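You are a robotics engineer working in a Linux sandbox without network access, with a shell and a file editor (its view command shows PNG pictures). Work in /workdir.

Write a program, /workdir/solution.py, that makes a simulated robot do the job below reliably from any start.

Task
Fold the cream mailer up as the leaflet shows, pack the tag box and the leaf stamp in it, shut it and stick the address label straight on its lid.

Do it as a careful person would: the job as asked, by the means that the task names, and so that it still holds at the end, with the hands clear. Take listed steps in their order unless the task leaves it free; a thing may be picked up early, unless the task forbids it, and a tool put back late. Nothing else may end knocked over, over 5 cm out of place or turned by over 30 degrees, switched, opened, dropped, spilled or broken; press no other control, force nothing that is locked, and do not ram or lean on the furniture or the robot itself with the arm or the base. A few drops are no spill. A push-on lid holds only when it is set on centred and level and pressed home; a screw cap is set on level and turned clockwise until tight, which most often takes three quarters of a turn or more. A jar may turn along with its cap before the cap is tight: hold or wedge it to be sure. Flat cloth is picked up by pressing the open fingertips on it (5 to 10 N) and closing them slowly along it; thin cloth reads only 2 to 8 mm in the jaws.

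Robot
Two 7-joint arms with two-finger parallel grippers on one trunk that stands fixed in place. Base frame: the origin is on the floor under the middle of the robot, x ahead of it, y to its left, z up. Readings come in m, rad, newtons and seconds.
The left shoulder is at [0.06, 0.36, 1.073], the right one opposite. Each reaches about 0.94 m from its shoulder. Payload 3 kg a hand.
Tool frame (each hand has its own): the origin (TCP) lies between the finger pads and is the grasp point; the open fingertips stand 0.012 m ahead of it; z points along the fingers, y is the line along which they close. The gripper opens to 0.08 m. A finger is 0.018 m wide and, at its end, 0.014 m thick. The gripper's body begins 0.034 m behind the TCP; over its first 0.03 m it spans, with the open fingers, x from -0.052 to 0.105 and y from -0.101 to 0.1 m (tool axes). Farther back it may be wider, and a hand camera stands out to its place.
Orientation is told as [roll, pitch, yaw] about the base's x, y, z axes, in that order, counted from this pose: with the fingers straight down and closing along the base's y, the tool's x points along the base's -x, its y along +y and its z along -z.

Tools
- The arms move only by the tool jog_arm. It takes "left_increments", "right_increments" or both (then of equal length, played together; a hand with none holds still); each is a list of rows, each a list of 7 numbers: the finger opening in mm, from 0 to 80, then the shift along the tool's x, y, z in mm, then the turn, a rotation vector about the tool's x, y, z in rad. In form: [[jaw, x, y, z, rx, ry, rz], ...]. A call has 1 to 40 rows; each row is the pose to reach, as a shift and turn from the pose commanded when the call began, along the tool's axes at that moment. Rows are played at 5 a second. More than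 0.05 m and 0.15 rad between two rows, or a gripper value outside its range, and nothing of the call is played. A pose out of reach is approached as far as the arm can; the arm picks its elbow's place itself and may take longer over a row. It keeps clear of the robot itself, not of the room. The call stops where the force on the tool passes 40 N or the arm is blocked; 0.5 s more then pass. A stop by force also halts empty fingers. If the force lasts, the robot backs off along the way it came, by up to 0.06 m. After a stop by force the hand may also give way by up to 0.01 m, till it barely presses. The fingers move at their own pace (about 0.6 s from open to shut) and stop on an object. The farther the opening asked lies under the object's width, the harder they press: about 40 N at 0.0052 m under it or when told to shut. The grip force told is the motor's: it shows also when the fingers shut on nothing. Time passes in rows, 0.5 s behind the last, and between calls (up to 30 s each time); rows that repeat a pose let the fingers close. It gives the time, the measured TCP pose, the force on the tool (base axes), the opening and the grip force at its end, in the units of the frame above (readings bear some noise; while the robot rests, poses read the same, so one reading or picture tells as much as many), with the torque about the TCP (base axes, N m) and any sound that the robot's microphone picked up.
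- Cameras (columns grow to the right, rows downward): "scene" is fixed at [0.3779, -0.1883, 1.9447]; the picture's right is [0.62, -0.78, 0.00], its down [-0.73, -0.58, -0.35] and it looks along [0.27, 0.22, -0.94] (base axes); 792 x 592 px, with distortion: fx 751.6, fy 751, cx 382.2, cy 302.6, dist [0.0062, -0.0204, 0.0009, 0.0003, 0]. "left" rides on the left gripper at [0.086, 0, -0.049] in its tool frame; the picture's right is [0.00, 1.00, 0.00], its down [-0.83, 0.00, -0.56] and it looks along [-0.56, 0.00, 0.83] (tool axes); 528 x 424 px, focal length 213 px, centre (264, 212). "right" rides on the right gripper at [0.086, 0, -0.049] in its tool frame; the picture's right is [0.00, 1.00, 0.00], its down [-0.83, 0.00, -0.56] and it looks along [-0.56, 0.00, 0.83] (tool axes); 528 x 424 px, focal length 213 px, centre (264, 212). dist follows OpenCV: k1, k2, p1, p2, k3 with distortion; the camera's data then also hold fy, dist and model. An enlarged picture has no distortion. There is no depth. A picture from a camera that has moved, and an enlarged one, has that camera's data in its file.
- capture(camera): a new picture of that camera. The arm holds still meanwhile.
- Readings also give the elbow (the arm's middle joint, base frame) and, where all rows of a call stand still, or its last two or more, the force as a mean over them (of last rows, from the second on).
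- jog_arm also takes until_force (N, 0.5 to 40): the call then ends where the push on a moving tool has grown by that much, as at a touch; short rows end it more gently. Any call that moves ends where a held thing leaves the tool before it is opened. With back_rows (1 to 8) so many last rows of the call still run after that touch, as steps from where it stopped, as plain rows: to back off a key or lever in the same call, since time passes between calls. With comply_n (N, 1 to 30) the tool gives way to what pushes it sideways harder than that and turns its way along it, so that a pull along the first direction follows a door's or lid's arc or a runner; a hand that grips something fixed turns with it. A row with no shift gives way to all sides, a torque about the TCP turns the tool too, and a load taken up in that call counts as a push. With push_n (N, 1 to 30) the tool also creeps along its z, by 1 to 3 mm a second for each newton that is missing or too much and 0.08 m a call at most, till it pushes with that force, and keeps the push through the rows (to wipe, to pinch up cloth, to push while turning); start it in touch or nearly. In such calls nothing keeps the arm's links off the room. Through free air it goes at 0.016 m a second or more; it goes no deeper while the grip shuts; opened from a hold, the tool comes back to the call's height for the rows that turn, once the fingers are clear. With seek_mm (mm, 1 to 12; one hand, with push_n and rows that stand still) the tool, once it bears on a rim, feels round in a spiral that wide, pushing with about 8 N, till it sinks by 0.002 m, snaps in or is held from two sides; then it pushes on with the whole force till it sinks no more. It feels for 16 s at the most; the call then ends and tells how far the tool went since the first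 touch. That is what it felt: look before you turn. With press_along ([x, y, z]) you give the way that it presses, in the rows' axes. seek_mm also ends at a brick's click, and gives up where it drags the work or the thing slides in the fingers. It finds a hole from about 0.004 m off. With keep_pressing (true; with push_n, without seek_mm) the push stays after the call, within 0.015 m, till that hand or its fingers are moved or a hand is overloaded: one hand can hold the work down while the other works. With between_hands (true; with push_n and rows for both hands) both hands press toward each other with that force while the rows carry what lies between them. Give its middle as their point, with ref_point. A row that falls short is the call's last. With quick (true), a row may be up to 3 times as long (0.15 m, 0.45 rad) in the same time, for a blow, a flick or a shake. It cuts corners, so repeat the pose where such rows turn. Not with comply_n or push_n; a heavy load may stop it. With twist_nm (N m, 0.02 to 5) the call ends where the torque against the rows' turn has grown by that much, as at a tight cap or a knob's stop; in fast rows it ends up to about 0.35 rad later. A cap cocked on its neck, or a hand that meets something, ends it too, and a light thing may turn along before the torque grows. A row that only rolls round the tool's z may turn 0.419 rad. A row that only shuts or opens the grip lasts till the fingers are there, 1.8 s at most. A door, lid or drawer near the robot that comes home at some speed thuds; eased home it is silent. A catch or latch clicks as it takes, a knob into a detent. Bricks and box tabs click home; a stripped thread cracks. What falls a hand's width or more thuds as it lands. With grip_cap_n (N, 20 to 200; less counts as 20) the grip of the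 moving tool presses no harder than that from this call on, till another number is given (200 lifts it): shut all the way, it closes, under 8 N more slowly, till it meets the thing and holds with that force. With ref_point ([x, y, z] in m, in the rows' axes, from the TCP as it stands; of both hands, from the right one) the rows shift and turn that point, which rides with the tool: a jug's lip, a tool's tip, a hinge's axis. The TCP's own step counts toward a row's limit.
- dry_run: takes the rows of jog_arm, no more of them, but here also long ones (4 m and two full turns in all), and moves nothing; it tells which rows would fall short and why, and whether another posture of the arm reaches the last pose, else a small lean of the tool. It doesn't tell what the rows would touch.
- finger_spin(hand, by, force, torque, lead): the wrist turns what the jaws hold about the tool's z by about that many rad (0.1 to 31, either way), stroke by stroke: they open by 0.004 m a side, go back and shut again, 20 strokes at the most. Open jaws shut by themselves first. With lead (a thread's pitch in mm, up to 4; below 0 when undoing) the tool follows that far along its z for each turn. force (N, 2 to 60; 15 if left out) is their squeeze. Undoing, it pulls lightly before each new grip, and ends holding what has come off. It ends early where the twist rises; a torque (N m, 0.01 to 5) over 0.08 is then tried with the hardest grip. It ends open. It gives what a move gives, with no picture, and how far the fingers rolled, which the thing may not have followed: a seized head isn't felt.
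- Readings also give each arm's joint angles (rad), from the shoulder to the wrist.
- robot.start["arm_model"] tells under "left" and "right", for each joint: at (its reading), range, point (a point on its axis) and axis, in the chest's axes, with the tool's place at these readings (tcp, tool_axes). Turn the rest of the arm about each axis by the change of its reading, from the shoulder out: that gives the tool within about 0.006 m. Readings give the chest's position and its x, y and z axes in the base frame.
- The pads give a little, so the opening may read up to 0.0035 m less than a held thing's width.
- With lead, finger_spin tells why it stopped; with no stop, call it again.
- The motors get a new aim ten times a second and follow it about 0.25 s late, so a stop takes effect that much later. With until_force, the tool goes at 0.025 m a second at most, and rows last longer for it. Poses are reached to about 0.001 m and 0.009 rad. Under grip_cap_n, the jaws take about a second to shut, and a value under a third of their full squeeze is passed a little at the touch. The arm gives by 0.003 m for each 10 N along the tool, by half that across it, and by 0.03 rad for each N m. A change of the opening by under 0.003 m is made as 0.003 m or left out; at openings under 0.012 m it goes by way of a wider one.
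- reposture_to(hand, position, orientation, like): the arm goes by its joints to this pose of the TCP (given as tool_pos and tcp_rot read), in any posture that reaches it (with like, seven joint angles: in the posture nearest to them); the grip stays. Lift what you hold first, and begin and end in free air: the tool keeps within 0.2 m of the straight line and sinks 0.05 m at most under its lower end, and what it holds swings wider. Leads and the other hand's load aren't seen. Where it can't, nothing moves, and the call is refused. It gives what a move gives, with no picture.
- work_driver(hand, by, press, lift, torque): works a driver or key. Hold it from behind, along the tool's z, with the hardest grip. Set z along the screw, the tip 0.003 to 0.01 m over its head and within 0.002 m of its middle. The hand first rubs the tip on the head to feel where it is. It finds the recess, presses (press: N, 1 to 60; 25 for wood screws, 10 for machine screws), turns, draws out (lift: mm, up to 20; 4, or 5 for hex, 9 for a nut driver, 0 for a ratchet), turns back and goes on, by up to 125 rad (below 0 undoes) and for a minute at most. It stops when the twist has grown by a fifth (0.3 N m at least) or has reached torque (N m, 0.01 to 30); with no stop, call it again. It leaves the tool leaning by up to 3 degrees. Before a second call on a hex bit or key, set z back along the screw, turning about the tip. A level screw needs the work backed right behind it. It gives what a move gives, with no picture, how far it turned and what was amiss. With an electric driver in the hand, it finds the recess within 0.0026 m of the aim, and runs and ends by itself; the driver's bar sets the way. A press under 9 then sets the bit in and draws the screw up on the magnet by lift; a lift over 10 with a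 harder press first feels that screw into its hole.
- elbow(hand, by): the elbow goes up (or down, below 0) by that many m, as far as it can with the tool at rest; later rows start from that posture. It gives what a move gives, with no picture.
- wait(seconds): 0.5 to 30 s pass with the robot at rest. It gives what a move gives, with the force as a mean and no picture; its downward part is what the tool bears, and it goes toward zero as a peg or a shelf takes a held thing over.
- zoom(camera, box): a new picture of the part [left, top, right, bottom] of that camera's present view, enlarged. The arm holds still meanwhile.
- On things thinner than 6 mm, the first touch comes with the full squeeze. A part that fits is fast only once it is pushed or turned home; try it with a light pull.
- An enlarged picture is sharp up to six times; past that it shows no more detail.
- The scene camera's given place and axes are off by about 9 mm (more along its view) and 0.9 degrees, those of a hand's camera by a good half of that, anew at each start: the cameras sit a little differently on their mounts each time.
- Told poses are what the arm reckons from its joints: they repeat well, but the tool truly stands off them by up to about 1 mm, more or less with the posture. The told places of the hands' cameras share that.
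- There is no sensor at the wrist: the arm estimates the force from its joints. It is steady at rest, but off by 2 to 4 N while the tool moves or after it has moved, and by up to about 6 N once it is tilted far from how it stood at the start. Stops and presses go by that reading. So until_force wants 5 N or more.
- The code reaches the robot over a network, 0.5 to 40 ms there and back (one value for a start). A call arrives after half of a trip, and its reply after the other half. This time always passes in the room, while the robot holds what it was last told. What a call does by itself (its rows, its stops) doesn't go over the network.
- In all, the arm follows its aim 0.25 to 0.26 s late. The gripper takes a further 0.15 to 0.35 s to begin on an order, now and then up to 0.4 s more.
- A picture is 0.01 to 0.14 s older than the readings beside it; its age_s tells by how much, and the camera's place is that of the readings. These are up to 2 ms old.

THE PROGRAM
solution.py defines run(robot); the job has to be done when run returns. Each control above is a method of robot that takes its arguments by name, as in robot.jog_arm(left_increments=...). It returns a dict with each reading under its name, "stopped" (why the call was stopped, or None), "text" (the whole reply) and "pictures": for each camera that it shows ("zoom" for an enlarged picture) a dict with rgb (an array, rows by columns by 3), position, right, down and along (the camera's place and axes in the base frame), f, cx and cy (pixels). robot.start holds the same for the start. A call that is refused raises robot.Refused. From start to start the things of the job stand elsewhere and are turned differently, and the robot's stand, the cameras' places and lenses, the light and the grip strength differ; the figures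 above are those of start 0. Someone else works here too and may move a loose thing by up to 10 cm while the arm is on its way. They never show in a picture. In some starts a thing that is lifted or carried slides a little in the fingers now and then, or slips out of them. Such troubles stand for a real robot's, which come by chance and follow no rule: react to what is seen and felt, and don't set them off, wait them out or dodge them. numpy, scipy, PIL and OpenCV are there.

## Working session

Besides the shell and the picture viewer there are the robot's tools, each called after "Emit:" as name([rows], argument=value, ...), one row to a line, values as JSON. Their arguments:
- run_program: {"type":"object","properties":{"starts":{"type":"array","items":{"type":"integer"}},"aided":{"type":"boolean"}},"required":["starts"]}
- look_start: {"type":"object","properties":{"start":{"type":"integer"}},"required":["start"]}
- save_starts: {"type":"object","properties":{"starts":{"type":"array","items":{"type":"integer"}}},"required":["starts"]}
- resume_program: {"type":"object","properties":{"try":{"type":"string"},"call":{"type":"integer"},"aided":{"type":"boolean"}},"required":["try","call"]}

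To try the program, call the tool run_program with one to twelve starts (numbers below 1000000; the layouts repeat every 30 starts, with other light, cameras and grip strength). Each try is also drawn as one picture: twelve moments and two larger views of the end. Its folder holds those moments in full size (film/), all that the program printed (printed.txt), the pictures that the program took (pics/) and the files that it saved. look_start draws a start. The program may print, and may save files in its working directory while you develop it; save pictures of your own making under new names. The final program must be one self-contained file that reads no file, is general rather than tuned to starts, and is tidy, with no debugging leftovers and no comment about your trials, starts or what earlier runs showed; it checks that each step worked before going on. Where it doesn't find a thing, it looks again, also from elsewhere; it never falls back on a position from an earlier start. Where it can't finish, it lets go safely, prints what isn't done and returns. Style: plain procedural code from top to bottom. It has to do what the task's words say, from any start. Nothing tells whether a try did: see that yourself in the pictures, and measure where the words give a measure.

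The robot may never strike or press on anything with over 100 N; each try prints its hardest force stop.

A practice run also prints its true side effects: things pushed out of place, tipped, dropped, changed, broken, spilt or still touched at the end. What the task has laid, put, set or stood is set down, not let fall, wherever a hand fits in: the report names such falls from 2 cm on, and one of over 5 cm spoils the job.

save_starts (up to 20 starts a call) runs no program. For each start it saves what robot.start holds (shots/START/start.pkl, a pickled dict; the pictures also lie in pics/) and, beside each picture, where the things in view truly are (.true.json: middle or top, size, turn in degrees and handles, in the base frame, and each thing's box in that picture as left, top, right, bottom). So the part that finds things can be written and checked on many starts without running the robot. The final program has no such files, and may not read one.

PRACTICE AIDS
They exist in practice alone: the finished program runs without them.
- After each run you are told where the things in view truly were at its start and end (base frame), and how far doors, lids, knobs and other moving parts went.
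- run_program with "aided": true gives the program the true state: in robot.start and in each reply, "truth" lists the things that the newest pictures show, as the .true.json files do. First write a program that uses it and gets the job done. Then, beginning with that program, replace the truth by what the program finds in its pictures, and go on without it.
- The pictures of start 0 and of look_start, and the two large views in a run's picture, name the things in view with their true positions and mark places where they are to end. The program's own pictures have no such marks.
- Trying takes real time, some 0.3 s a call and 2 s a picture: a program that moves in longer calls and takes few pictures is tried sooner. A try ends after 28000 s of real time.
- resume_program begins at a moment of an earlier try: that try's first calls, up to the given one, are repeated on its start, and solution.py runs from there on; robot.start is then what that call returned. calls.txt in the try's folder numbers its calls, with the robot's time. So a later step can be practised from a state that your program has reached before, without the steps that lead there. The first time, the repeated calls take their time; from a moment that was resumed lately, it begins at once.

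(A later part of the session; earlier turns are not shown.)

```bash
cd /workdir; python3 - <<'E'
import json,glob,pickle
for s in range(20,30):
    th={}
    for c in ['scene','left','right']:
        for t in json.load(open(f'shots/{s}/pics/000_{c}.true.json'))['things']:
            th[t['name']]=t
    print(s, *[f"{k[:6]} {th[k]['centre']} {th[k]['yaw']}" for k in ['cream mailer','tag box','leaf stamp','address label'] if k in th], len(th))
for s in range(30):
    d=pickle.load(open(f'shots/{s}/start.pkl','rb'))
    print(s,d['left_tool_pos'],d['left_tcp_rot'],d['right_tool_pos'],d['right_tcp_rot'],d['chest position'],d['pictures']['scene']['position'],d['pictures']['scene']['f'],d['pictures']['left']['f'],d['pictures']['scene']['rgb'].shape, d['arm_model']['left']['point'][0])
E
cat > solution.py <<'E'
from PIL import Image
def run(robot):
    boxes=[[10,0,380,290],[20,100,200,240],[140,40,320,170],[200,0,380,135],[70,160,260,295],[200,100,380,235],[340,110,570,340],[130,220,420,500]]
    for i,b in enumerate(boxes):
        r=robot.zoom(camera='scene',box=b)
        p=r['pictures']['zoom']
        print({k:v for k,v in p.items() if k!='rgb'},p['rgb'].shape, r['time_s'])
    print(r['text'])
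    print([m for m in dir(robot) if not m.startswith('_')])
E
```

```text
20 cream  [0.526, 0.169, 0.741] -95.0 tag bo [0.502, -0.172, 0.757] 0.0 leaf s [0.502, -0.272, 0.758] -86.0 addres [0.633, -0.222, 0.824] -90.0 16
21 cream  [0.585, 0.201, 0.741] -90.0 tag bo [0.548, -0.168, 0.757] -2.0 leaf s [0.545, -0.268, 0.758] -88.0 addres [0.678, -0.222, 0.824] -92.0 16
22 cream  [0.516, 0.194, 0.741] -103.0 tag bo [0.51, -0.171, 0.757] -4.0 leaf s [0.504, -0.271, 0.758] -90.0 addres [0.638, -0.23, 0.824] -94.0 16
23 cream  [0.526, 0.196, 0.741] -67.0 tag bo [0.491, -0.2, 0.757] -1.0 leaf s [0.489, -0.3, 0.758] -87.0 addres [0.621, -0.252, 0.824] -91.0 16
24 cream  [0.622, 0.266, 0.741] -86.0 tag bo [0.597, -0.099, 0.757] 4.0 leaf s [0.605, -0.198, 0.758] -82.0 addres [0.731, -0.138, 0.824] -86.0 16
25 cream  [0.505, 0.295, 0.741] -106.0 tag bo [0.49, -0.092, 0.757] 2.0 leaf s [0.493, -0.192, 0.758] -84.0 addres [0.623, -0.138, 0.824] -88.0 16
26 cream  [0.454, 0.276, 0.741] -77.0 tag bo [0.515, -0.066, 0.757] 0.0 leaf s [0.514, -0.166, 0.758] -86.0 addres [0.645, -0.117, 0.824] -90.0 16
27 cream  [0.481, 0.222, 0.741] -84.0 tag bo [0.453, -0.145, 0.757] -1.0 leaf s [0.451, -0.245, 0.758] -87.0 addres [0.583, -0.198, 0.824] -91.0 16
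28 cream  [0.579, 0.137, 0.741] -100.0 tag bo [0.538, -0.241, 0.757] 5.0 leaf s [0.547, -0.34, 0.758] -81.0 addres [0.673, -0.279, 0.824] -85.0 16
29 cream  [0.652, 0.299, 0.741] -60.0 tag bo [0.614, -0.077, 0.757] -4.0 leaf s [0.607, -0.176, 0.758] -90.0 addres [0.741, -0.136, 0.824] -94.0 16
0 [0.5352, 0.2577, 1.0108] [0.0, 0.0, 0.0] [0.3695, -0.6435, 1.0265] [0.0, 0.0, 0.0] [0.0001, 0.0001, 1.0731] [ 0.3779 -0.1883  1.9447] 751.6 212.7 (592, 792, 3) [0.06, 0.36, 0.0]
1 [0.5749, 0.2401, 1.0579] [0.0, 0.0, 0.0] [0.5269, -0.2118, 1.0791] [0.0, 0.0, 0.002] [0.0001, -0.0001, 1.073] [0.3087 0.3248 2.0707] 809.0 212.7 (592, 792, 3) [0.06, 0.36, 0.0]
2 [0.5107, 0.0862, 1.0469] [0.0, -0.002, 0.002] [0.5681, -0.2783, 1.0529] [0.0, 0.0, 0.002] [-0.0, 0.0001, 1.073] [0.1543 0.8692 1.7215] 809.0 212.7 (592, 792, 3) [0.06, 0.36, 0.0]
3 [0.6455, 0.1216, 1.0509] [0.002, 0.0, -0.002] [0.5614, -0.273, 1.0579] [0.0, 0.0, 0.002] [-0.0002, -0.0001, 1.0731] [0.4186 0.7793 1.3451] 635.9 212.7 (592, 792, 3) [0.06, 0.36, 0.0]
4 [0.5738, 0.2706, 1.0538] [0.0, 0.0, 0.0] [0.5446, -0.2133, 1.0151] [0.0, 0.0, 0.0] [0.0001, 0.0, 1.073] [ 0.477  -0.0656  1.7668] 538.2 212.7 (592, 792, 3) [0.06, 0.36, 0.0]
5 [0.6159, 0.1832, 1.0327] [0.0, 0.0, 0.002] [0.4924, -0.2361, 1.0356] [0.0, 0.0, 0.0] [-0.0002, -0.0001, 1.0732] [ 0.4177 -0.1696  1.7971] 490.4 212.7 (592, 792, 3) [0.06, 0.36, 0.0]
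6 [0.5707, 0.1751, 1.0204] [0.0, 0.0, 0.0] [0.4658, -0.2361, 1.0687] [0.0, -0.002, 0.0] [-0.0, -0.0002, 1.073] [ 0.1705 -0.3103  2.0676] 809.0 212.7 (592, 792, 3) [0.06, 0.36, 0.0]
7 [0.5055, 0.2699, 1.0712] [0.0, 0.0, 0.002] [0.646, -0.1948, 1.0453] [0.0, 0.002, 0.0] [-0.0001, -0.0002, 1.0731] [ 0.5174 -0.0344  1.7717] 500.6 212.7 (592, 792, 3) [0.06, 0.36, 0.0]
8 [0.4641, 0.3233, 1.0716] [0.0, 0.0, 0.002] [0.5697, -0.1451, 0.9965] [0.0, 0.0, 0.0] [-0.0, 0.0001, 1.0729] [0.4596 0.0853 1.8107] 584.8 212.7 (592, 792, 3) [0.06, 0.36, 0.0]
9 [0.5738, 0.2155, 1.0173] [0.004, -0.002, -0.003] [0.6065, -0.2196, 1.0468] [0.0, 0.002, 0.003] [0.0001, 0.0002, 1.0731] [ 0.2453 -0.3046  2.0795] 809.0 212.7 (592, 792, 3) [0.06, 0.36, 0.0]
10 [0.5151, 0.1416, 1.0529] [0.0, 0.0, 0.002] [0.5706, -0.3084, 0.9885] [0.0, 0.0, 0.002] [-0.0, -0.0, 1.073] [ 0.483  -0.0592  1.7929] 565.9 212.7 (592, 792, 3) [0.06, 0.36, 0.0]
11 [0.5794, 0.2892, 1.0929] [0.0, 0.0, 0.0] [0.5681, -0.2017, 1.0638] [0.0, 0.0, 0.0] [0.0001, 0.0001, 1.073] [0.1038 0.6503 1.475 ] 700.1 212.7 (592, 792, 3) [0.06, 0.36, 0.0]
12 [0.51, 0.2114, 1.0788] [0.0, 0.0, 0.0] [0.5202, -0.2051, 1.0681] [0.0, 0.0, 0.0] [0.0001, 0.0002, 1.0731] [ 0.3555 -0.1386  1.7434] 508.3 212.7 (592, 792, 3) [0.06, 0.36, 0.0]
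13 [0.4326, 0.2801, 1.0033] [0.0, 0.002, 0.002] [0.6518, -0.1419, 1.034] [0.0, 0.0, 0.0] [0.0, 0.0001, 1.0732] [0.2933 0.3287 2.1369] 809.0 212.7 (592, 792, 3) [0.06, 0.36, 0.0]
14 [0.6477, 0.2526, 1.0571] [0.0, 0.0, 0.0] [0.4939, -0.1794, 0.9945] [0.0, 0.0, 0.0] [0.0001, -0.0001, 1.0729] [0.3126 0.462  2.0752] 809.0 212.7 (592, 792, 3) [0.06, 0.36, 0.0]
15 [0.6354, 0.1135, 1.0208] [0.0, 0.0, 0.0] [0.6235, -0.3006, 1.0866] [0.002, -0.002, -0.003] [-0.0002, 0.0001, 1.0731] [0.2018 0.8701 1.738 ] 809.0 212.7 (592, 792, 3) [0.06, 0.36, 0.0]
16 [0.4835, 0.3184, 1.0266] [0.0, 0.0, 0.002] [0.5703, -0.1498, 1.0618] [0.0, 0.0, 0.0] [0.0001, 0.0002, 1.073] [0.4437 0.4902 1.7076] 549.3 212.7 (592, 792, 3) [0.06, 0.36, 0.0]
17 [0.5192, 0.2184, 1.0693] [0.002, 0.0, 0.0] [0.5333, -0.2204, 1.0133] [0.0, 0.002, 0.007] [-0.0001, -0.0001, 1.0732] [0.438  0.3297 1.7408] 545.9 212.7 (592, 792, 3) [0.06, 0.36, 0.0]
18 [0.541, 0.329, 0.9971] [0.0, -0.002, 0.0] [0.599, -0.1694, 1.0637] [0.0, 0.0, 0.0] [0.0001, 0.0, 1.073] [-0.1501  1.054   2.0938] 809.0 212.7 (592, 792, 3) [0.06, 0.36, 0.0]
19 [0.473, 0.3261, 1.0199] [0.0, 0.0, 0.0] [0.5918, -0.1856, 0.9957] [0.0, 0.0, 0.0] [0.0001, 0.0003, 1.0728] [0.4698 0.1131 1.7821] 780.0 212.7 (592, 792, 3) [0.06, 0.36, 0.0]
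20 [0.5063, 0.1383, 1.0263] [0.0, 0.0, 0.002] [0.6438, -0.2492, 1.0005] [0.0, 0.002, 0.003] [-0.0001, 0.0, 1.0732] [0.2553 0.3557 2.0744] 809.0 212.7 (592, 792, 3) [0.06, 0.36, 0.0]
21 [0.5865, 0.2757, 1.0403] [0.0, 0.0, 0.0] [0.5965, -0.2719, 0.9932] [0.0, 0.0, 0.0] [-0.0001, 0.0, 1.0731] [ 0.3119 -0.0482  1.7585] 582.7 212.7 (592, 792, 3) [0.06, 0.36, 0.0]
22 [0.4765, 0.2371, 1.0919] [0.0, 0.0, 0.0] [0.5019, -0.1885, 1.0886] [0.0, 0.002, 0.002] [-0.0, -0.0002, 1.0729] [ 0.3857 -0.0801  1.7872] 577.2 212.7 (592, 792, 3) [0.06, 0.36, 0.0]
23 [0.5832, 0.192, 1.0072] [-0.002, -0.002, 0.0] [0.5242, -0.212, 1.0913] [0.0, 0.0, 0.002] [0.0, 0.0, 1.073] [0.3921 0.2585 1.7765] 528.6 212.7 (592, 792, 3) [0.06, 0.36, 0.0]
24 [0.4669, 0.2746, 1.0507] [0.0, 0.0, 0.0] [0.6676, -0.1943, 1.0114] [-0.002, 0.0, 0.0] [0.0, 0.0001, 1.0731] [0.4967 0.4142 1.7565] 582.7 212.7 (592, 792, 3) [0.06, 0.36, 0.0]
25 [0.5651, 0.3417, 1.0724] [0.0, 0.0, 0.0] [0.5723, -0.1543, 0.9889] [0.0, 0.0, 0.002] [-0.0001, -0.0, 1.073] [0.3382 0.7263 1.5704] 649.6 212.7 (592, 792, 3) [0.06, 0.36, 0.0]
26 [0.5424, 0.3647, 1.0537] [0.0, 0.0, 0.0] [0.5575, -0.0937, 1.0633] [0.0, 0.0, 0.0] [-0.0, -0.0, 1.0728] [0.2165 0.1102 1.7285] 682.5 212.7 (592, 792, 3) [0.06, 0.36, 0.0]
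27 [0.496, 0.2453, 1.0282] [0.0, 0.0, 0.002] [0.5406, -0.2393, 1.0423] [0.0, 0.0, 0.0] [0.0, -0.0, 1.0731] [ 0.2728 -0.1927  1.7554] 516.8 212.7 (592, 792, 3) [0.06, 0.36, 0.0]
28 [0.5635, 0.2201, 1.0266] [0.0, 0.0, 0.002] [0.4652, -0.2281, 1.0274] [0.0, 0.0, 0.002] [0.0001, 0.0001, 1.073] [0.1617 1.0574 2.0972] 809.0 212.7 (592, 792, 3) [0.06, 0.36, 0.0]
29 [0.5636, 0.2668, 1.0727] [0.0, 0.0, -0.002] [0.5021, -0.1528, 1.0513] [0.0, 0.0, 0.002] [-0.0001, -0.0002, 1.0731] [0.5131 0.3907 1.7969] 561.1 212.7 (592, 792, 3) [0.06, 0.36, 0.0]
```

Emit:
run_program(starts=[13])

```text
start 13: the program crashed; ended at 0 s after 1 calls; force stops 0; side effects: none; picture: runs/003_start13/film.png
truly, at the start (base frame, m): cream mailer middle [0.559, 0.347, 0.741], turned -98.0 degrees; tag box middle [0.496, -0.03, 0.757], turned -5.0 degrees; cream mailer inside top [0.563, 0.346, 0.743], turned -98.0 degrees; leaf stamp middle [0.488, -0.13, 0.758], turned -91.0 degrees; address label middle [0.622, -0.09, 0.824], turned -95.0 degrees; label feeder middle [0.672, -0.094, 0.786], turned -95.0 degrees; cream mailer right front ear middle [0.456, 0.244, 0.741], turned to -0.0 degrees (shut 90.0, open 0.0); cream mailer front wall middle [0.472, 0.359, 0.741], turned to 0.0 degrees (shut 90.0, open 0.0); cream mailer right outer wall middle [0.542, 0.225, 0.741], turned to -0.0 degrees (shut 90.0, open 0.0); cream mailer right wall top middle [0.537, 0.193, 0.741], turned to 0.0 degrees (shut 90.0, open 0.0); brown project board middle [0.586, -0.087, 0.744], turned -95.0 degrees; cream mailer right inner wall middle [0.533, 0.161, 0.741], turned to 0.0 degrees (shut 90.0, open 0.0); cream mailer left front ear middle [0.489, 0.474, 0.741], turned to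 -0.0 degrees (shut 90.0, open 0.0); cream mailer right back ear middle [0.629, 0.22, 0.741], turned to 0.0 degrees (shut 90.0, open 0.0); cream mailer back wall middle [0.647, 0.335, 0.741], turned to -0.0 degrees (shut 90.0, open 0.0); cream mailer left outer wall middle [0.576, 0.469, 0.741], turned to -0.0 degrees (shut 90.0, open 0.0)
truly, at the end (base frame, m): cream mailer middle [0.559, 0.347, 0.741], turned -98.0 degrees; tag box middle [0.496, -0.03, 0.757], turned -5.0 degrees; cream mailer inside top [0.563, 0.346, 0.743], turned -98.0 degrees; leaf stamp middle [0.488, -0.13, 0.758], turned -91.0 degrees; address label middle [0.622, -0.09, 0.824], turned -95.0 degrees; label feeder middle [0.672, -0.094, 0.786], turned -95.0 degrees; cream mailer right front ear middle [0.456, 0.244, 0.741], turned to -0.0 degrees (shut 90.0, open 0.0); cream mailer front wall middle [0.472, 0.359, 0.741], turned to 0.0 degrees (shut 90.0, open 0.0); cream mailer right outer wall middle [0.542, 0.225, 0.741], turned to -0.0 degrees (shut 90.0, open 0.0); cream mailer right wall top middle [0.537, 0.193, 0.741], turned to 0.0 degrees (shut 90.0, open 0.0); brown project board middle [0.586, -0.087, 0.744], turned -95.0 degrees; cream mailer right inner wall middle [0.533, 0.161, 0.741], turned to 0.0 degrees (shut 90.0, open 0.0); cream mailer left front ear middle [0.489, 0.474, 0.741], turned to -0.0 degrees (shut 90.0, open 0.0); cream mailer right back ear middle [0.629, 0.22, 0.741], turned to 0.0 degrees (shut 90.0, open 0.0); cream mailer back wall middle [0.647, 0.335, 0.741], turned to -0.0 degrees (shut 90.0, open 0.0); cream mailer left outer wall middle [0.576, 0.469, 0.741], turned to -0.0 degrees (shut 90.0, open 0.0)
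truly, parts that move: cream mailer right front ear turns from 90 (shut) to 0 (open) degrees: -0 at the start, -0 to -0 on the way, -0 at the end; cream mailer front wall turns from 90 (shut) to 0 (open) degrees: 0 at the start, 0 to 0 on the way, 0 at the end; cream mailer right outer wall turns from 90 (shut) to 0 (open) degrees: -0 at the start, -0 to -0 on the way, -0 at the end; cream mailer right wall top turns from 90 (shut) to 0 (open) degrees: 0 at the start, 0 to 0 on the way, 0 at the end; cream mailer right inner wall turns from 90 (shut) to 0 (open) degrees: 0 at the start, 0 to 0 on the way, 0 at the end; cream mailer left front ear turns from 90 (shut) to 0 (open) degrees: -0 at the start, -0 to -0 on the way, -0 at the end; cream mailer right back ear turns from 90 (shut) to 0 (open) degrees: 0 at the start, 0 to 0 on the way, 0 at the end; cream mailer back wall turns from 90 (shut) to 0 (open) degrees: -0 at the start, -0 to -0 on the way, -0 at the end
Traceback (most recent call last):
  File "solution.py", line 7, in run
    print({k:v for k,v in p.items() if k!='rgb'},p['rgb'].shape, r['time_s'])
                                                                 ~^^^^^^^^^^
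KeyError: 'time_s'
```

```bash
cd /workdir; sed -i "s/, r\['time_s'\])/, list(r))/" solution.py; ls runs/003_start13 runs/003_start13/*; cat runs/003_start13/calls.txt
```

```text
runs/003_start13/calls.txt
runs/003_start13/film.png
runs/003_start13/printed.txt
runs/003_start13/solution.py

runs/003_start13:
calls.txt
film
film.png
pics
printed.txt
solution.py

runs/003_start13/film:
00_0s.png
01_0s.png
02_0s.png
03_0s.png
04_0s.png
05_0s.png
06_0s.png
07_0s.png
08_0s.png
09_0s.png
10_0s.png
11_0s.png

runs/003_start13/pics:
000_left.json
000_left.png
000_right.json
000_right.png
000_scene.json
000_scene.png
001_zoom.json
001_zoom.png
1 0.0 s zoom
```

Emit:
run_program(starts=[13])

```text
start 13: the program ran to its end; ended at 0 s after 8 calls; force stops 0; side effects: none; picture: runs/004_start13/film.png
truly, at the start (base frame, m): cream mailer middle [0.559, 0.347, 0.741], turned -98.0 degrees; tag box middle [0.496, -0.03, 0.757], turned -5.0 degrees; cream mailer inside top [0.563, 0.346, 0.743], turned -98.0 degrees; leaf stamp middle [0.488, -0.13, 0.758], turned -91.0 degrees; address label middle [0.622, -0.09, 0.824], turned -95.0 degrees; label feeder middle [0.672, -0.094, 0.786], turned -95.0 degrees; cream mailer right front ear middle [0.456, 0.244, 0.741], turned to -0.0 degrees (shut 90.0, open 0.0); cream mailer front wall middle [0.472, 0.359, 0.741], turned to 0.0 degrees (shut 90.0, open 0.0); cream mailer right outer wall middle [0.542, 0.225, 0.741], turned to -0.0 degrees (shut 90.0, open 0.0); cream mailer right wall top middle [0.537, 0.193, 0.741], turned to 0.0 degrees (shut 90.0, open 0.0); brown project board middle [0.586, -0.087, 0.744], turned -95.0 degrees; cream mailer right inner wall middle [0.533, 0.161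, 0.741], turned to 0.0 degrees (shut 90.0, open 0.0); cream mailer left front ear middle [0.489, 0.474, 0.741], turned to -0.0 degrees (shut 90.0, open 0.0); cream mailer right back ear middle [0.629, 0.22, 0.741], turned to 0.0 degrees (shut 90.0, open 0.0); cream mailer back wall middle [0.647, 0.335, 0.741], turned to -0.0 degrees (shut 90.0, open 0.0); cream mailer left outer wall middle [0.576, 0.469, 0.741], turned to -0.0 degrees (shut 90.0, open 0.0)
truly, at the end (base frame, m): cream mailer middle [0.559, 0.347, 0.741], turned -98.0 degrees; tag box middle [0.496, -0.03, 0.757], turned -5.0 degrees; cream mailer inside top [0.563, 0.346, 0.743], turned -98.0 degrees; leaf stamp middle [0.488, -0.13, 0.758], turned -91.0 degrees; address label middle [0.622, -0.09, 0.824], turned -95.0 degrees; label feeder middle [0.672, -0.094, 0.786], turned -95.0 degrees; cream mailer right front ear middle [0.456, 0.244, 0.741], turned to -0.0 degrees (shut 90.0, open 0.0); cream mailer front wall middle [0.472, 0.359, 0.741], turned to 0.0 degrees (shut 90.0, open 0.0); cream mailer right outer wall middle [0.542, 0.225, 0.741], turned to -0.0 degrees (shut 90.0, open 0.0); cream mailer right wall top middle [0.537, 0.193, 0.741], turned to 0.0 degrees (shut 90.0, open 0.0); brown project board middle [0.586, -0.087, 0.744], turned -95.0 degrees; cream mailer right inner wall middle [0.533, 0.161, 0.741], turned to 0.0 degrees (shut 90.0, open 0.0); cream mailer left front ear middle [0.489, 0.474, 0.741], turned to -0.0 degrees (shut 90.0, open 0.0); cream mailer right back ear middle [0.629, 0.22, 0.741], turned to 0.0 degrees (shut 90.0, open 0.0); cream mailer back wall middle [0.647, 0.335, 0.741], turned to -0.0 degrees (shut 90.0, open 0.0); cream mailer left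 outer wall middle [0.576, 0.469, 0.741], turned to -0.0 degrees (shut 90.0, open 0.0)
truly, parts that move: cream mailer right front ear turns from 90 (shut) to 0 (open) degrees: -0 at the start, -0 to -0 on the way, -0 at the end; cream mailer front wall turns from 90 (shut) to 0 (open) degrees: 0 at the start, 0 to 0 on the way, 0 at the end; cream mailer right outer wall turns from 90 (shut) to 0 (open) degrees: -0 at the start, -0 to -0 on the way, -0 at the end; cream mailer right wall top turns from 90 (shut) to 0 (open) degrees: 0 at the start, 0 to 0 on the way, 0 at the end; cream mailer right inner wall turns from 90 (shut) to 0 (open) degrees: 0 at the start, 0 to 0 on the way, 0 at the end; cream mailer left front ear turns from 90 (shut) to 0 (open) degrees: -0 at the start, -0 to -0 on the way, -0 at the end; cream mailer right back ear turns from 90 (shut) to 0 (open) degrees: 0 at the start, 0 to 0 on the way, 0 at the end; cream mailer back wall turns from 90 (shut) to 0 (open) degrees: -0 at the start, -0 to -0 on the way, -0 at the end
613.1, 'age_s': 0.035} (588, 792, 3) ['stopped', 'text', '2.02 times; it has an f, cx and cy of its own', 'pictures']
{'position': array([0.2933, 0.3287, 2.1369]), 'right': array([-0.6488, -0.761 ,  0.    ]), 'down': array([-0.741 ,  0.6318, -0.2276]), 'along': array([ 0.1732, -0.1476, -0.9738]), 'f': 3386.3, 'cx': 1535.9, 'cy': 849.8, 'age_s': 0.055} (588, 792, 3) ['stopped', 'text', '4.19 times; it has an f, cx and cy of its own', 'pictures']
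{'position': array([0.2933, 0.3287, 2.1369]), 'right': array([-0.6488, -0.761 ,  0.    ]), 'down': array([-0.741 ,  0.6318, -0.2276]), 'along': array([ 0.1732, -0.1476, -0.9738]), 'f': 3558.1, 'cx': 1065.7, 'cy': 1164.0, 'age_s': 0.042} (588, 792, 3) ['stopped', 'text', '4.40 times; it has an f, cx and cy of its own', 'pictures']
{'position': array([0.2933, 0.3287, 2.1369]), 'right': array([-0.6488, -0.761 ,  0.    ]), 'down': array([-0.741 ,  0.6318, -0.2276]), 'along': array([ 0.1732, -0.1476, -0.9738]), 'f': 3513.3, 'cx': 796.7, 'cy': 1316.4, 'age_s': 0.029} (588, 792, 3) ['stopped', 'text', '4.34 times; it has an f, cx and cy of its own', 'pictures']
{'position': array([0.2933, 0.3287, 2.1369]), 'right': array([-0.6488, -0.761 ,  0.    ]), 'down': array([-0.741 ,  0.6318, -0.2276]), 'along': array([ 0.1732, -0.1476, -0.9738]), 'f': 3371.1, 'cx': 1301.3, 'cy': 607.3, 'age_s': 0.049} (588, 792, 3) ['stopped', 'text', '4.17 times; it has an f, cx and cy of its own', 'pictures']
{'position': array([0.2933, 0.3287, 2.1369]), 'right': array([-0.6488, -0.761 ,  0.    ]), 'down': array([-0.741 ,  0.6318, -0.2276]), 'along': array([ 0.1732, -0.1476, -0.9738]), 'f': 3515.5, 'cx': 796.5, 'cy': 881.5, 'age_s': 0.025} (588, 792, 3) ['stopped', 'text', '4.35 times; it has an f, cx and cy of its own', 'pictures']
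{'position': array([0.2933, 0.3287, 2.1369]), 'right': array([-0.6488, -0.761 ,  0.    ]), 'down': array([-0.741 ,  0.6318, -0.2276]), 'along': array([ 0.1732, -0.1476, -0.9738]), 'f': 2064.5, 'cx': 210.2, 'cy': 491.9, 'age_s': 0.045} (588, 792, 3) ['stopped', 'text', '2.55 times; it has an f, cx and cy of its own', 'pictures']
{'position': array([0.2933, 0.3287, 2.1369]), 'right': array([-0.6488, -0.761 ,  0.    ]), 'down': array([-0.741 ,  0.6318, -0.2276]), 'along': array([ 0.1732, -0.1476, -0.9738]), 'f': 1697.2, 'cx': 620.8, 'cy': 173.4, 'age_s': 0.055} (588, 792, 3) ['stopped', 'text', '2.10 times; it has an f, cx and cy of its own', 'pictures']
2.10 times; it has an f, cx and cy of its own
['Refused', 'start']
```

```bash
cd /workdir; python3 - <<'E'
from PIL import Image
W=Image.new('RGB',(792*2,588*2))
for i,k in enumerate([2,3,4,5]):
    W.paste(Image.open(f'runs/004_start13/pics/00{k}_zoom.png'),((i%2)*792,(i//2)*588))
W.save('v/a.png')
W=Image.new('RGB',(792*2,588*2))
for i,k in enumerate([1,6,7,8]):
    W.paste(Image.open(f'runs/004_start13/pics/00{k}_zoom.png'),((i%2)*792,(i//2)*588))
W.save('v/b.png')
E
```

```text
(no output)
```

View /workdir/v/a.png

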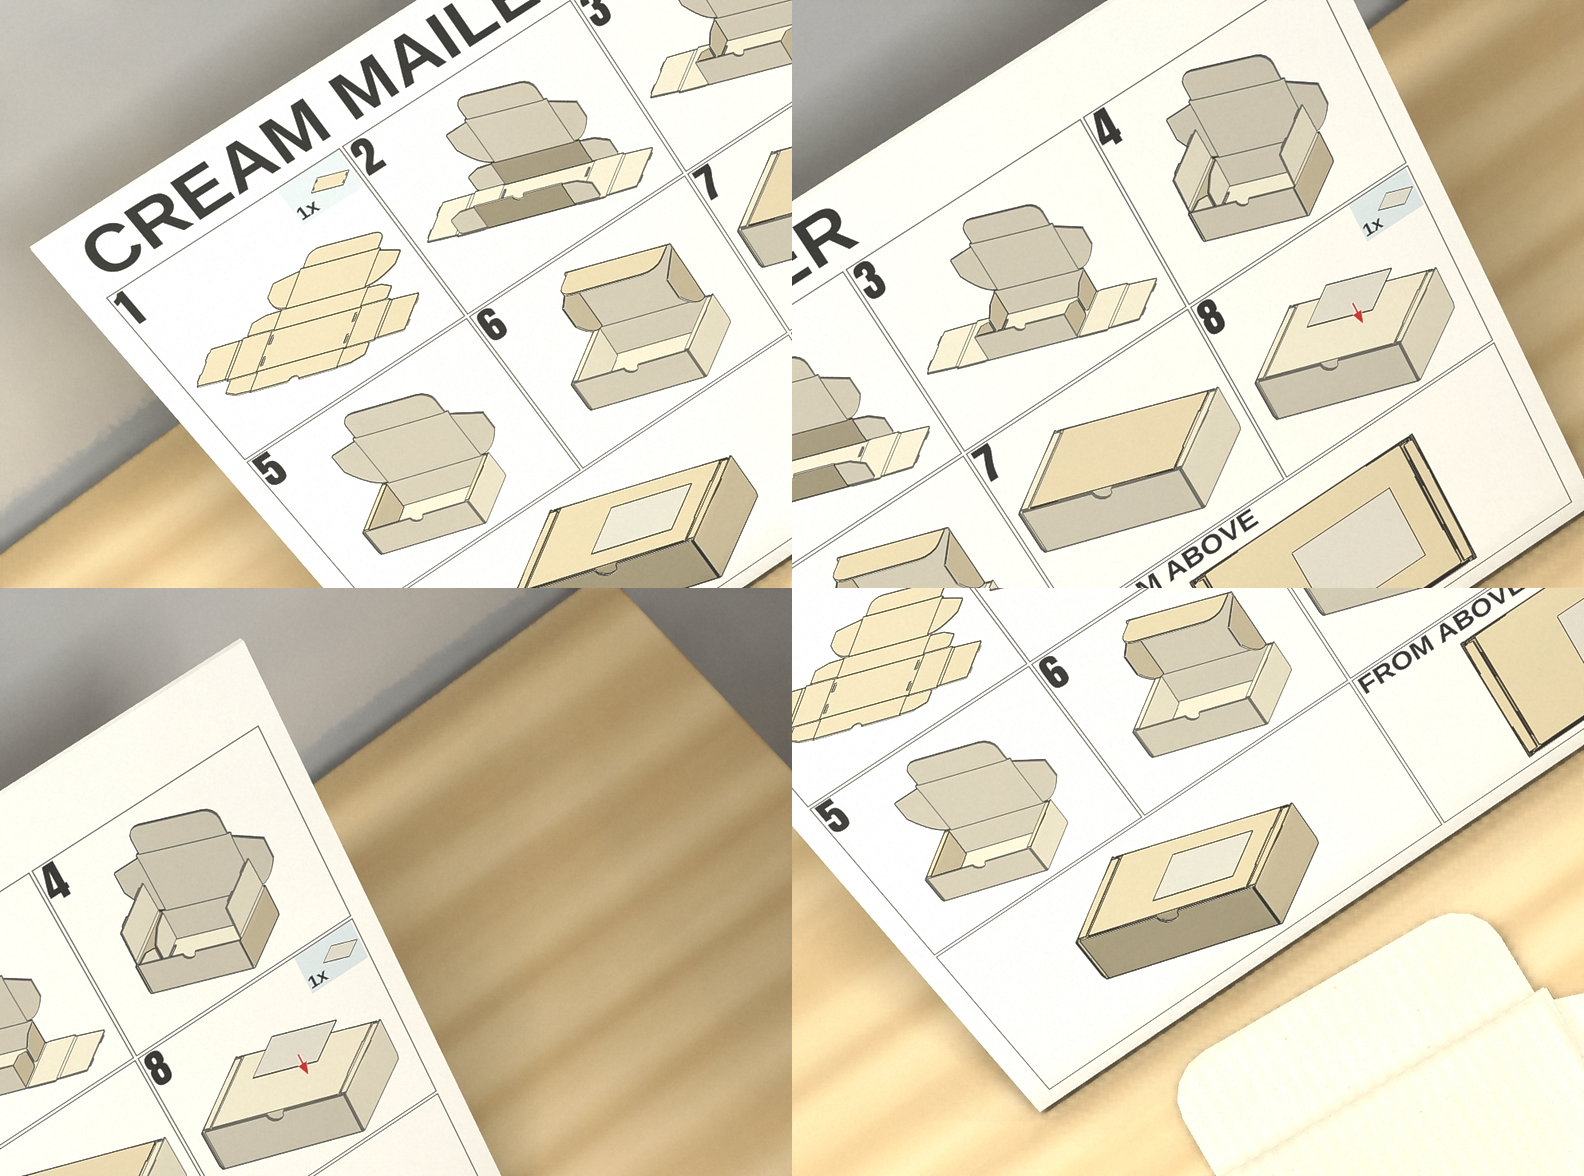

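View /workdir/v/b.png

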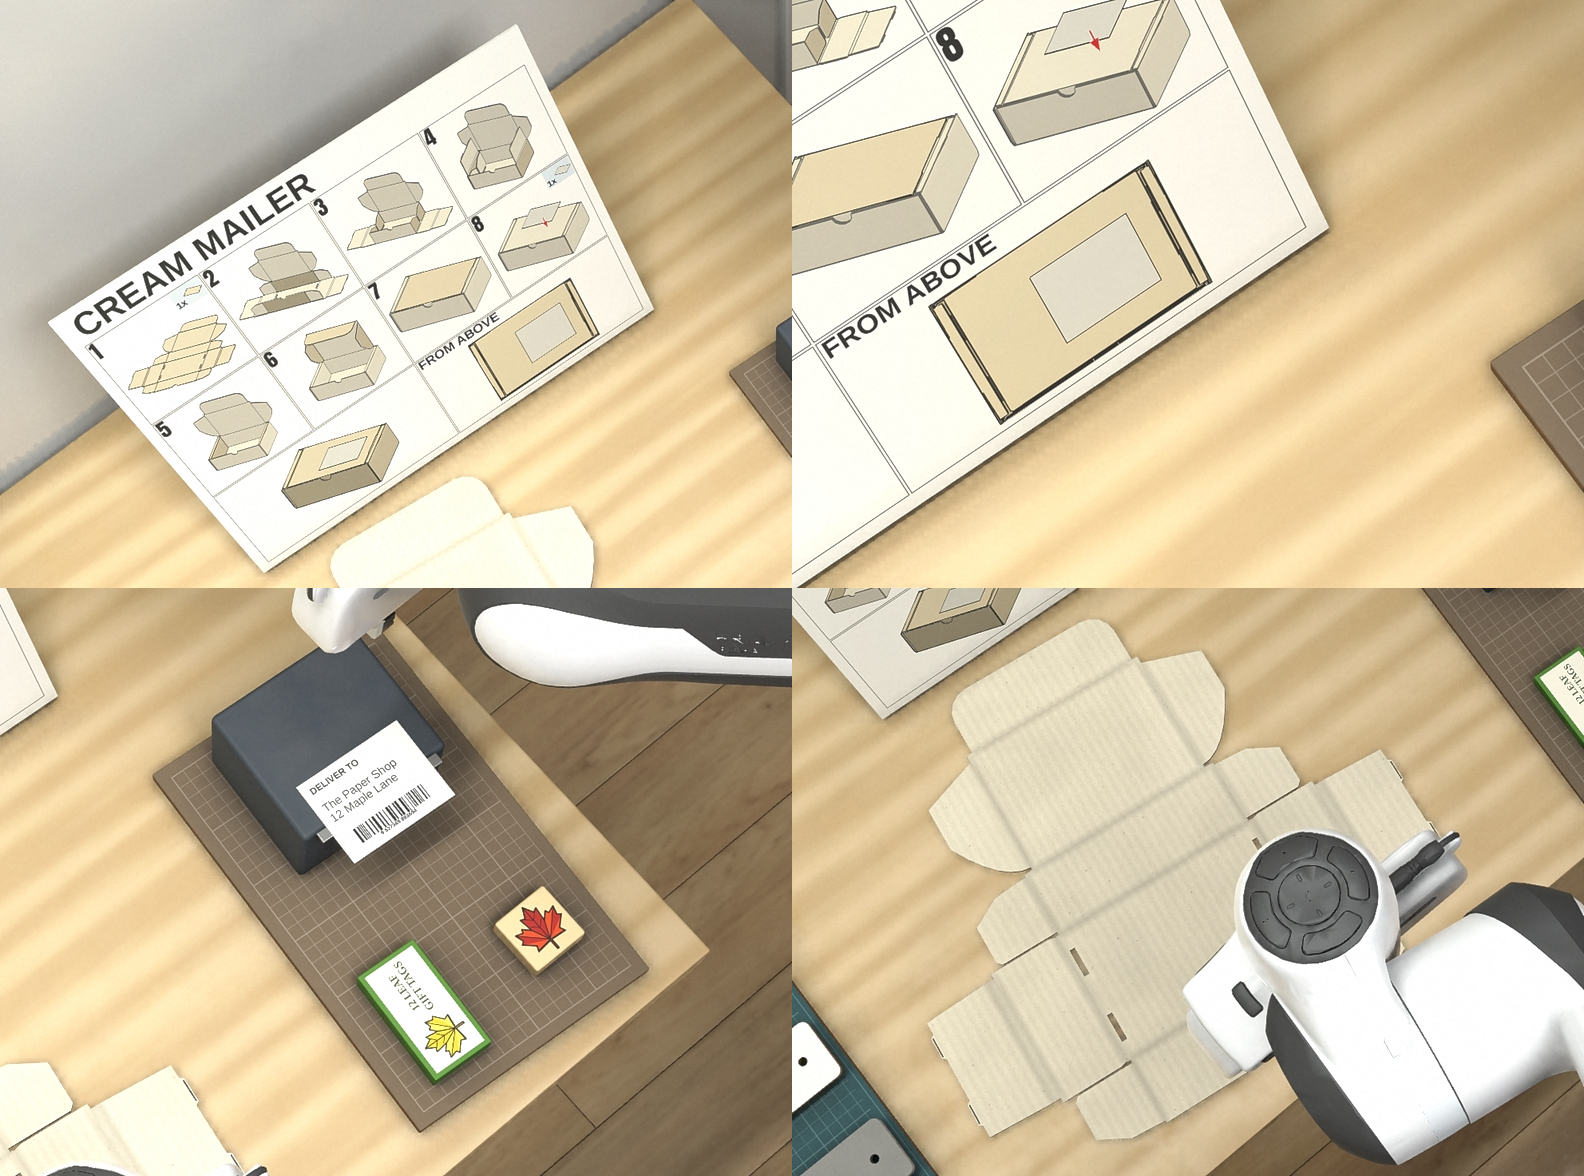

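Emit:
run_program(starts=[13], aided=true)

```text
start 13: the program ran to its end; ended at 7 s after 10 calls; force stops 0; side effects: none; picture: runs/005_start13/film.png
truly, at the start (base frame, m): cream mailer middle [0.559, 0.347, 0.741], turned -98.0 degrees; tag box middle [0.496, -0.03, 0.757], turned -5.0 degrees; cream mailer inside top [0.563, 0.346, 0.743], turned -98.0 degrees; leaf stamp middle [0.488, -0.13, 0.758], turned -91.0 degrees; address label middle [0.622, -0.09, 0.824], turned -95.0 degrees; label feeder middle [0.672, -0.094, 0.786], turned -95.0 degrees; cream mailer right front ear middle [0.456, 0.244, 0.741], turned to -0.0 degrees (shut 90.0, open 0.0); cream mailer front wall middle [0.472, 0.359, 0.741], turned to 0.0 degrees (shut 90.0, open 0.0); cream mailer right outer wall middle [0.542, 0.225, 0.741], turned to -0.0 degrees (shut 90.0, open 0.0); cream mailer right wall top middle [0.537, 0.193, 0.741], turned to 0.0 degrees (shut 90.0, open 0.0); brown project board middle [0.586, -0.087, 0.744], turned -95.0 degrees; cream mailer right inner wall middle [0.533, 0.161, 0.741], turned to 0.0 degrees (shut 90.0, open 0.0); cream mailer left front ear middle [0.489, 0.474, 0.741], turned to -0.0 degrees (shut 90.0, open 0.0); cream mailer right back ear middle [0.629, 0.22, 0.741], turned to 0.0 degrees (shut 90.0, open 0.0); cream mailer back wall middle [0.647, 0.335, 0.741], turned to -0.0 degrees (shut 90.0, open 0.0); cream mailer left outer wall middle [0.576, 0.469, 0.741], turned to -0.0 degrees (shut 90.0, open 0.0)
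truly, at the end (base frame, m): cream mailer middle [0.559, 0.347, 0.741], turned -98.0 degrees; tag box middle [0.496, -0.03, 0.757], turned -5.0 degrees; cream mailer inside top [0.563, 0.346, 0.743], turned -98.0 degrees; leaf stamp middle [0.488, -0.13, 0.758], turned -91.0 degrees; address label middle [0.622, -0.09, 0.824], turned -95.0 degrees; label feeder middle [0.672, -0.094, 0.786], turned -95.0 degrees; brown project board middle [0.586, -0.087, 0.744], turned -95.0 degrees; cream mailer right wall top middle [0.537, 0.193, 0.741], turned to 0.0 degrees (shut 90.0, open 0.0); cream mailer right outer wall middle [0.542, 0.225, 0.741], turned to -0.0 degrees (shut 90.0, open 0.0); cream mailer right inner wall middle [0.533, 0.161, 0.741], turned to 0.0 degrees (shut 90.0, open 0.0); cream mailer right front ear middle [0.456, 0.244, 0.741], turned to -0.0 degrees (shut 90.0, open 0.0); cream mailer right back ear middle [0.629, 0.22, 0.741], turned to 0.0 degrees (shut 90.0, open 0.0); cream mailer front wall middle [0.472, 0.359, 0.741], turned to 0.0 degrees (shut 90.0, open 0.0); cream mailer back wall middle [0.647, 0.335, 0.741], turned to -0.0 degrees (shut 90.0, open 0.0); cream mailer right lid wing middle [0.719, 0.22, 0.741], turned to 0.0 degrees (shut 90.0, open 0.0); cream mailer lid middle [0.733, 0.323, 0.741], turned to -0.0 degrees (shut 90.0, open 0.0)
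truly, parts that move: cream mailer right front ear turns from 90 (shut) to 0 (open) degrees: -0 at the start, -0 to -0 on the way, -0 at the end; cream mailer front wall turns from 90 (shut) to 0 (open) degrees: 0 at the start, 0 to 0 on the way, 0 at the end; cream mailer right outer wall turns from 90 (shut) to 0 (open) degrees: -0 at the start, -0 to -0 on the way, -0 at the end; cream mailer right wall top turns from 90 (shut) to 0 (open) degrees: 0 at the start, 0 to 0 on the way, 0 at the end; cream mailer right inner wall turns from 90 (shut) to 0 (open) degrees: 0 at the start, 0 to 0 on the way, 0 at the end; cream mailer left front ear turns from 90 (shut) to 0 (open) degrees: -0 at the start, -0 to -0 on the way, -0 at the end; cream mailer right back ear turns from 90 (shut) to 0 (open) degrees: 0 at the start, 0 to 0 on the way, 0 at the end; cream mailer back wall turns from 90 (shut) to 0 (open) degrees: -0 at the start, -0 to -0 on the way, -0 at the end
 "right joints allow a turn about the tool's z of", 'chest position', 'chest axes', 'truth', 'pictures'] time_s: 3.1
left_tool_pos: [0.4504, 0.7501, 1.1007]
left_tcp_rot: [-0.006, 0.002, -0.002]
left_ft_force: [0.7, -2.1, -1.3]
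left_torque: [0.19, -0.03, -0.06]
left_gripper_width: 0.0
left_grasp_force: 32.4
left_joint angles: [-0.265, -0.007, -0.52, 1.997, 0.0, 1.155, -0.785]
left_elbow: [0.116, 0.4181, 1.3891]
right_tool_pos: [0.4502, -0.3505, 1.0993]
right_tcp_rot: [0.002, -0.003, 0.002]
right_ft_force: [-1.5, 0.7, -0.1]
right_torque: [-0.03, -0.1, -0.05]
right_gripper_width: 0.0
right_grasp_force: 29.4
right_joint angles: [0.108, -0.511, -0.075, 2.506, -0.04, 1.143, 0.058]
right_elbow: [-0.0221, -0.3751, 1.3889]
left joints allow a turn about the tool's z of: [2.793, -2.793]
right joints allow a turn about the tool's z of: [2.967, -4.712]
chest position: [0.0, -0.0001, 1.0732]
chest axes: [[1.0, 0.0001, -0.0001], [-0.0001, 1.0, 0.0002], [0.0001, -0.0002, 1.0]] []
10.158020496368408
{'name': 'cream mailer', 'centre': [0.559, 0.347, 0.741], 'size': [0.186, 0.118, 0.003], 'yaw': -98.0, 'tilt': 0, 'foot_top_z': [0.74, 0.743]}
{'name': 'tag box', 'centre': [0.496, -0.03, 0.757], 'size': [0.09, 0.048, 0.017], 'yaw': -5.0, 'tilt': 0, 'foot_top_z': [0.749, 0.766]}
{'name': 'cream mailer inside', 'top': [0.563, 0.346, 0.743], 'size': [0.142, 0.091], 'yaw': -98.0}
{'name': 'leaf stamp', 'centre': [0.488, -0.13, 0.758], 'size': [0.045, 0.045, 0.018], 'yaw': -91.0, 'tilt': 0, 'foot_top_z': [0.749, 0.767]}
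{'name': 'address label', 'centre': [0.622, -0.09, 0.824], 'size': [0.084, 0.066, 0.0], 'yaw': -95.0, 'tilt': 0, 'foot_top_z': [0.824, 0.825]}
{'name': 'felt pad', 'centre': [0.577, 0.713, 0.764], 'size': [0.18, 0.054, 0.006], 'yaw': -90.0, 'tilt': 0, 'foot_top_z': [0.761, 0.767]}
{'name': 'wing nut', 'centre': [0.58, 0.842, 0.758], 'size': [0.036, 0.014, 0.019], 'yaw': 0.0, 'tilt': 0, 'foot_top_z': [0.749, 0.768]}
{'name': 'steel washer', 'centre': [0.58, 0.899, 0.76], 'size': [0.022, 0.022, 0.004], 'yaw': -90.0, 'tilt': 0, 'foot_top_z': [0.758, 0.762]}
{'name': 'red leaf blotter', 'centre': [0.675, 0.713, 0.764], 'size': [0.18, 0.054, 0.005], 'yaw': -90.0, 'tilt': 0, 'foot_top_z': [0.761, 0.766]}
{'name': 'cream mailer left inner wall', 'centre': [0.585, 0.533, 0.741], 'handles': [[0.588, 0.554, 0.741]], 'moves': 'turns', 'axis': [0.99, -0.14, 0.0], 'pivot': [0.581, 0.504, 0.741], 'now': 0.0, 'shut_open': [90.0, 0.0]}
every row is in reach
every row is in reach
```

```bash
cd /workdir; grep -v "^{'name': '\(felt\|wing\|steel\|red\)" runs/005_start13/printed.txt | head -18 | cut -c1-260 | tail -4;  grep "^0\.\|^[0-9]" runs/005_start13/printed.txt | cut -c1-600; ls runs/005_start13/pics; cat > dev/vis.py <<'E'
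import json, numpy as np, cv2
from PIL import Image
def load(path):
    c=json.load(open(path.replace('.png','.json'))); c['rgb']=np.array(Image.open(path).convert('RGB'))
    for k in ['position','right','down','along']: c[k]=np.array(c[k],float)
    return c
def proj(c,P):
    d=np.asarray(P)-c['position']; z=d@c['along']; x=d@c['right']/z; y=d@c['down']/z
    if 'dist' in c:
        k1,k2,p1,p2,k3=c['dist']; r=x*x+y*y; s=1+k1*r+k2*r*r+k3*r**3
        x,y=x*s+2*p1*x*y+p2*(r+2*x*x), y*s+p1*(r+2*y*y)+2*p2*x*y
    return np.stack([c['cx']+c['f']*x,c['cy']+c.get('fy',c['f'])*y],-1)
def ortho(c,org,yaw,ur,vr,res):
    # picture: u up, v left
    u=np.arange(ur[1],ur[0],-res); v=np.arange(vr[1],vr[0],-res)
    U,V=np.meshgrid(u,v,indexing='ij'); cs,sn=np.cos(yaw),np.sin(yaw)
    P=np.stack([org[0]+U*cs-V*sn,org[1]+U*sn+V*cs,org[2]+0*U],-1)
    m=proj(c,P).astype(np.float32)
    return cv2.remap(c['rgb'],m[...,0],m[...,1],cv2.INTER_CUBIC)
E
python3 - <<'E'
import sys; sys.path.insert(0,'dev')
from vis import *
c=load('runs/005_start13/pics/001_zoom.png')
im=ortho(c,[0.559,0.347,0.743],np.radians(-8),(-0.15,0.32),(-0.25,0.25),0.0004)
Image.fromarray(im).save('v/a.png')
E
```

```text
{'name': 'cream mailer back wall', 'centre': [0.647, 0.335, 0.741], 'moves': 'turns', 'axis': [-0.14, -0.99, 0.0], 'pivot': [0.617, 0.339, 0.741], 'now': -0.0, 'shut_open': [90.0, 0.0]}
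{'name': 'cream mailer left outer wall', 'centre': [0.576, 0.469, 0.741], 'moves': 'turns', 'axis': [0.99, -0.14, 0.0], 'pivot': [0.572, 0.439, 0.741], 'now': -0.0, 'shut_open': [90.0, 0.0]}
3.373405933380127 ['stopped', 'text', 'time_s', 'left_tool_pos', 'left_tcp_rot', 'left_ft_force', 'left_torque', 'left_gripper_width', 'left_grasp_force', 'left_joint angles', 'left_elbow', 'right_tool_pos', 'right_tcp_rot', 'right_ft_force', 'right_torque', '
left_tool_pos: [0.4504, 0.7501, 1.1007]
3.373405933380127 ['stopped', 'text', 'time_s', 'left_tool_pos', 'left_tcp_rot', 'left_ft_force', 'left_torque', 'left_gripper_width', 'left_grasp_force', 'left_joint angles', 'left_elbow', 'right_tool_pos', 'right_tcp_rot', 'right_ft_force', 'right_torque', 'right_gripper_width', 'right_grasp_force', 'right_joint angles', 'right_elbow', "left joints allow a turn about the tool's z of", "right joints allow a turn about the tool's z of", 'chest position', 'chest axes', 'truth', 'pictures'] time_s: 3.1
10.158020496368408
000_left.json
000_left.png
000_right.json
000_right.png
000_scene.json
000_scene.png
002_zoom.json
002_zoom.png
003_zoom.json
003_zoom.png
004_zoom.json
004_zoom.png
005_zoom.json
005_zoom.png
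006_zoom.json
006_zoom.png
007_zoom.json
007_zoom.pngTraceback (most recent call last):
  File "<stdin>", line 3, in <module>
  File "/workdir/dev/vis.py", line 4, in load
    c=json.load(open(path.replace('.png','.json'))); c['rgb']=np.array(Image.open(path).convert('RGB'))
                ~~~~^^^^^^^^^^^^^^^^^^^^^^^^^^^^^^
FileNotFoundError: [Errno 2] No such file or directory: 'runs/005_start13/pics/001_zoom.json'
```

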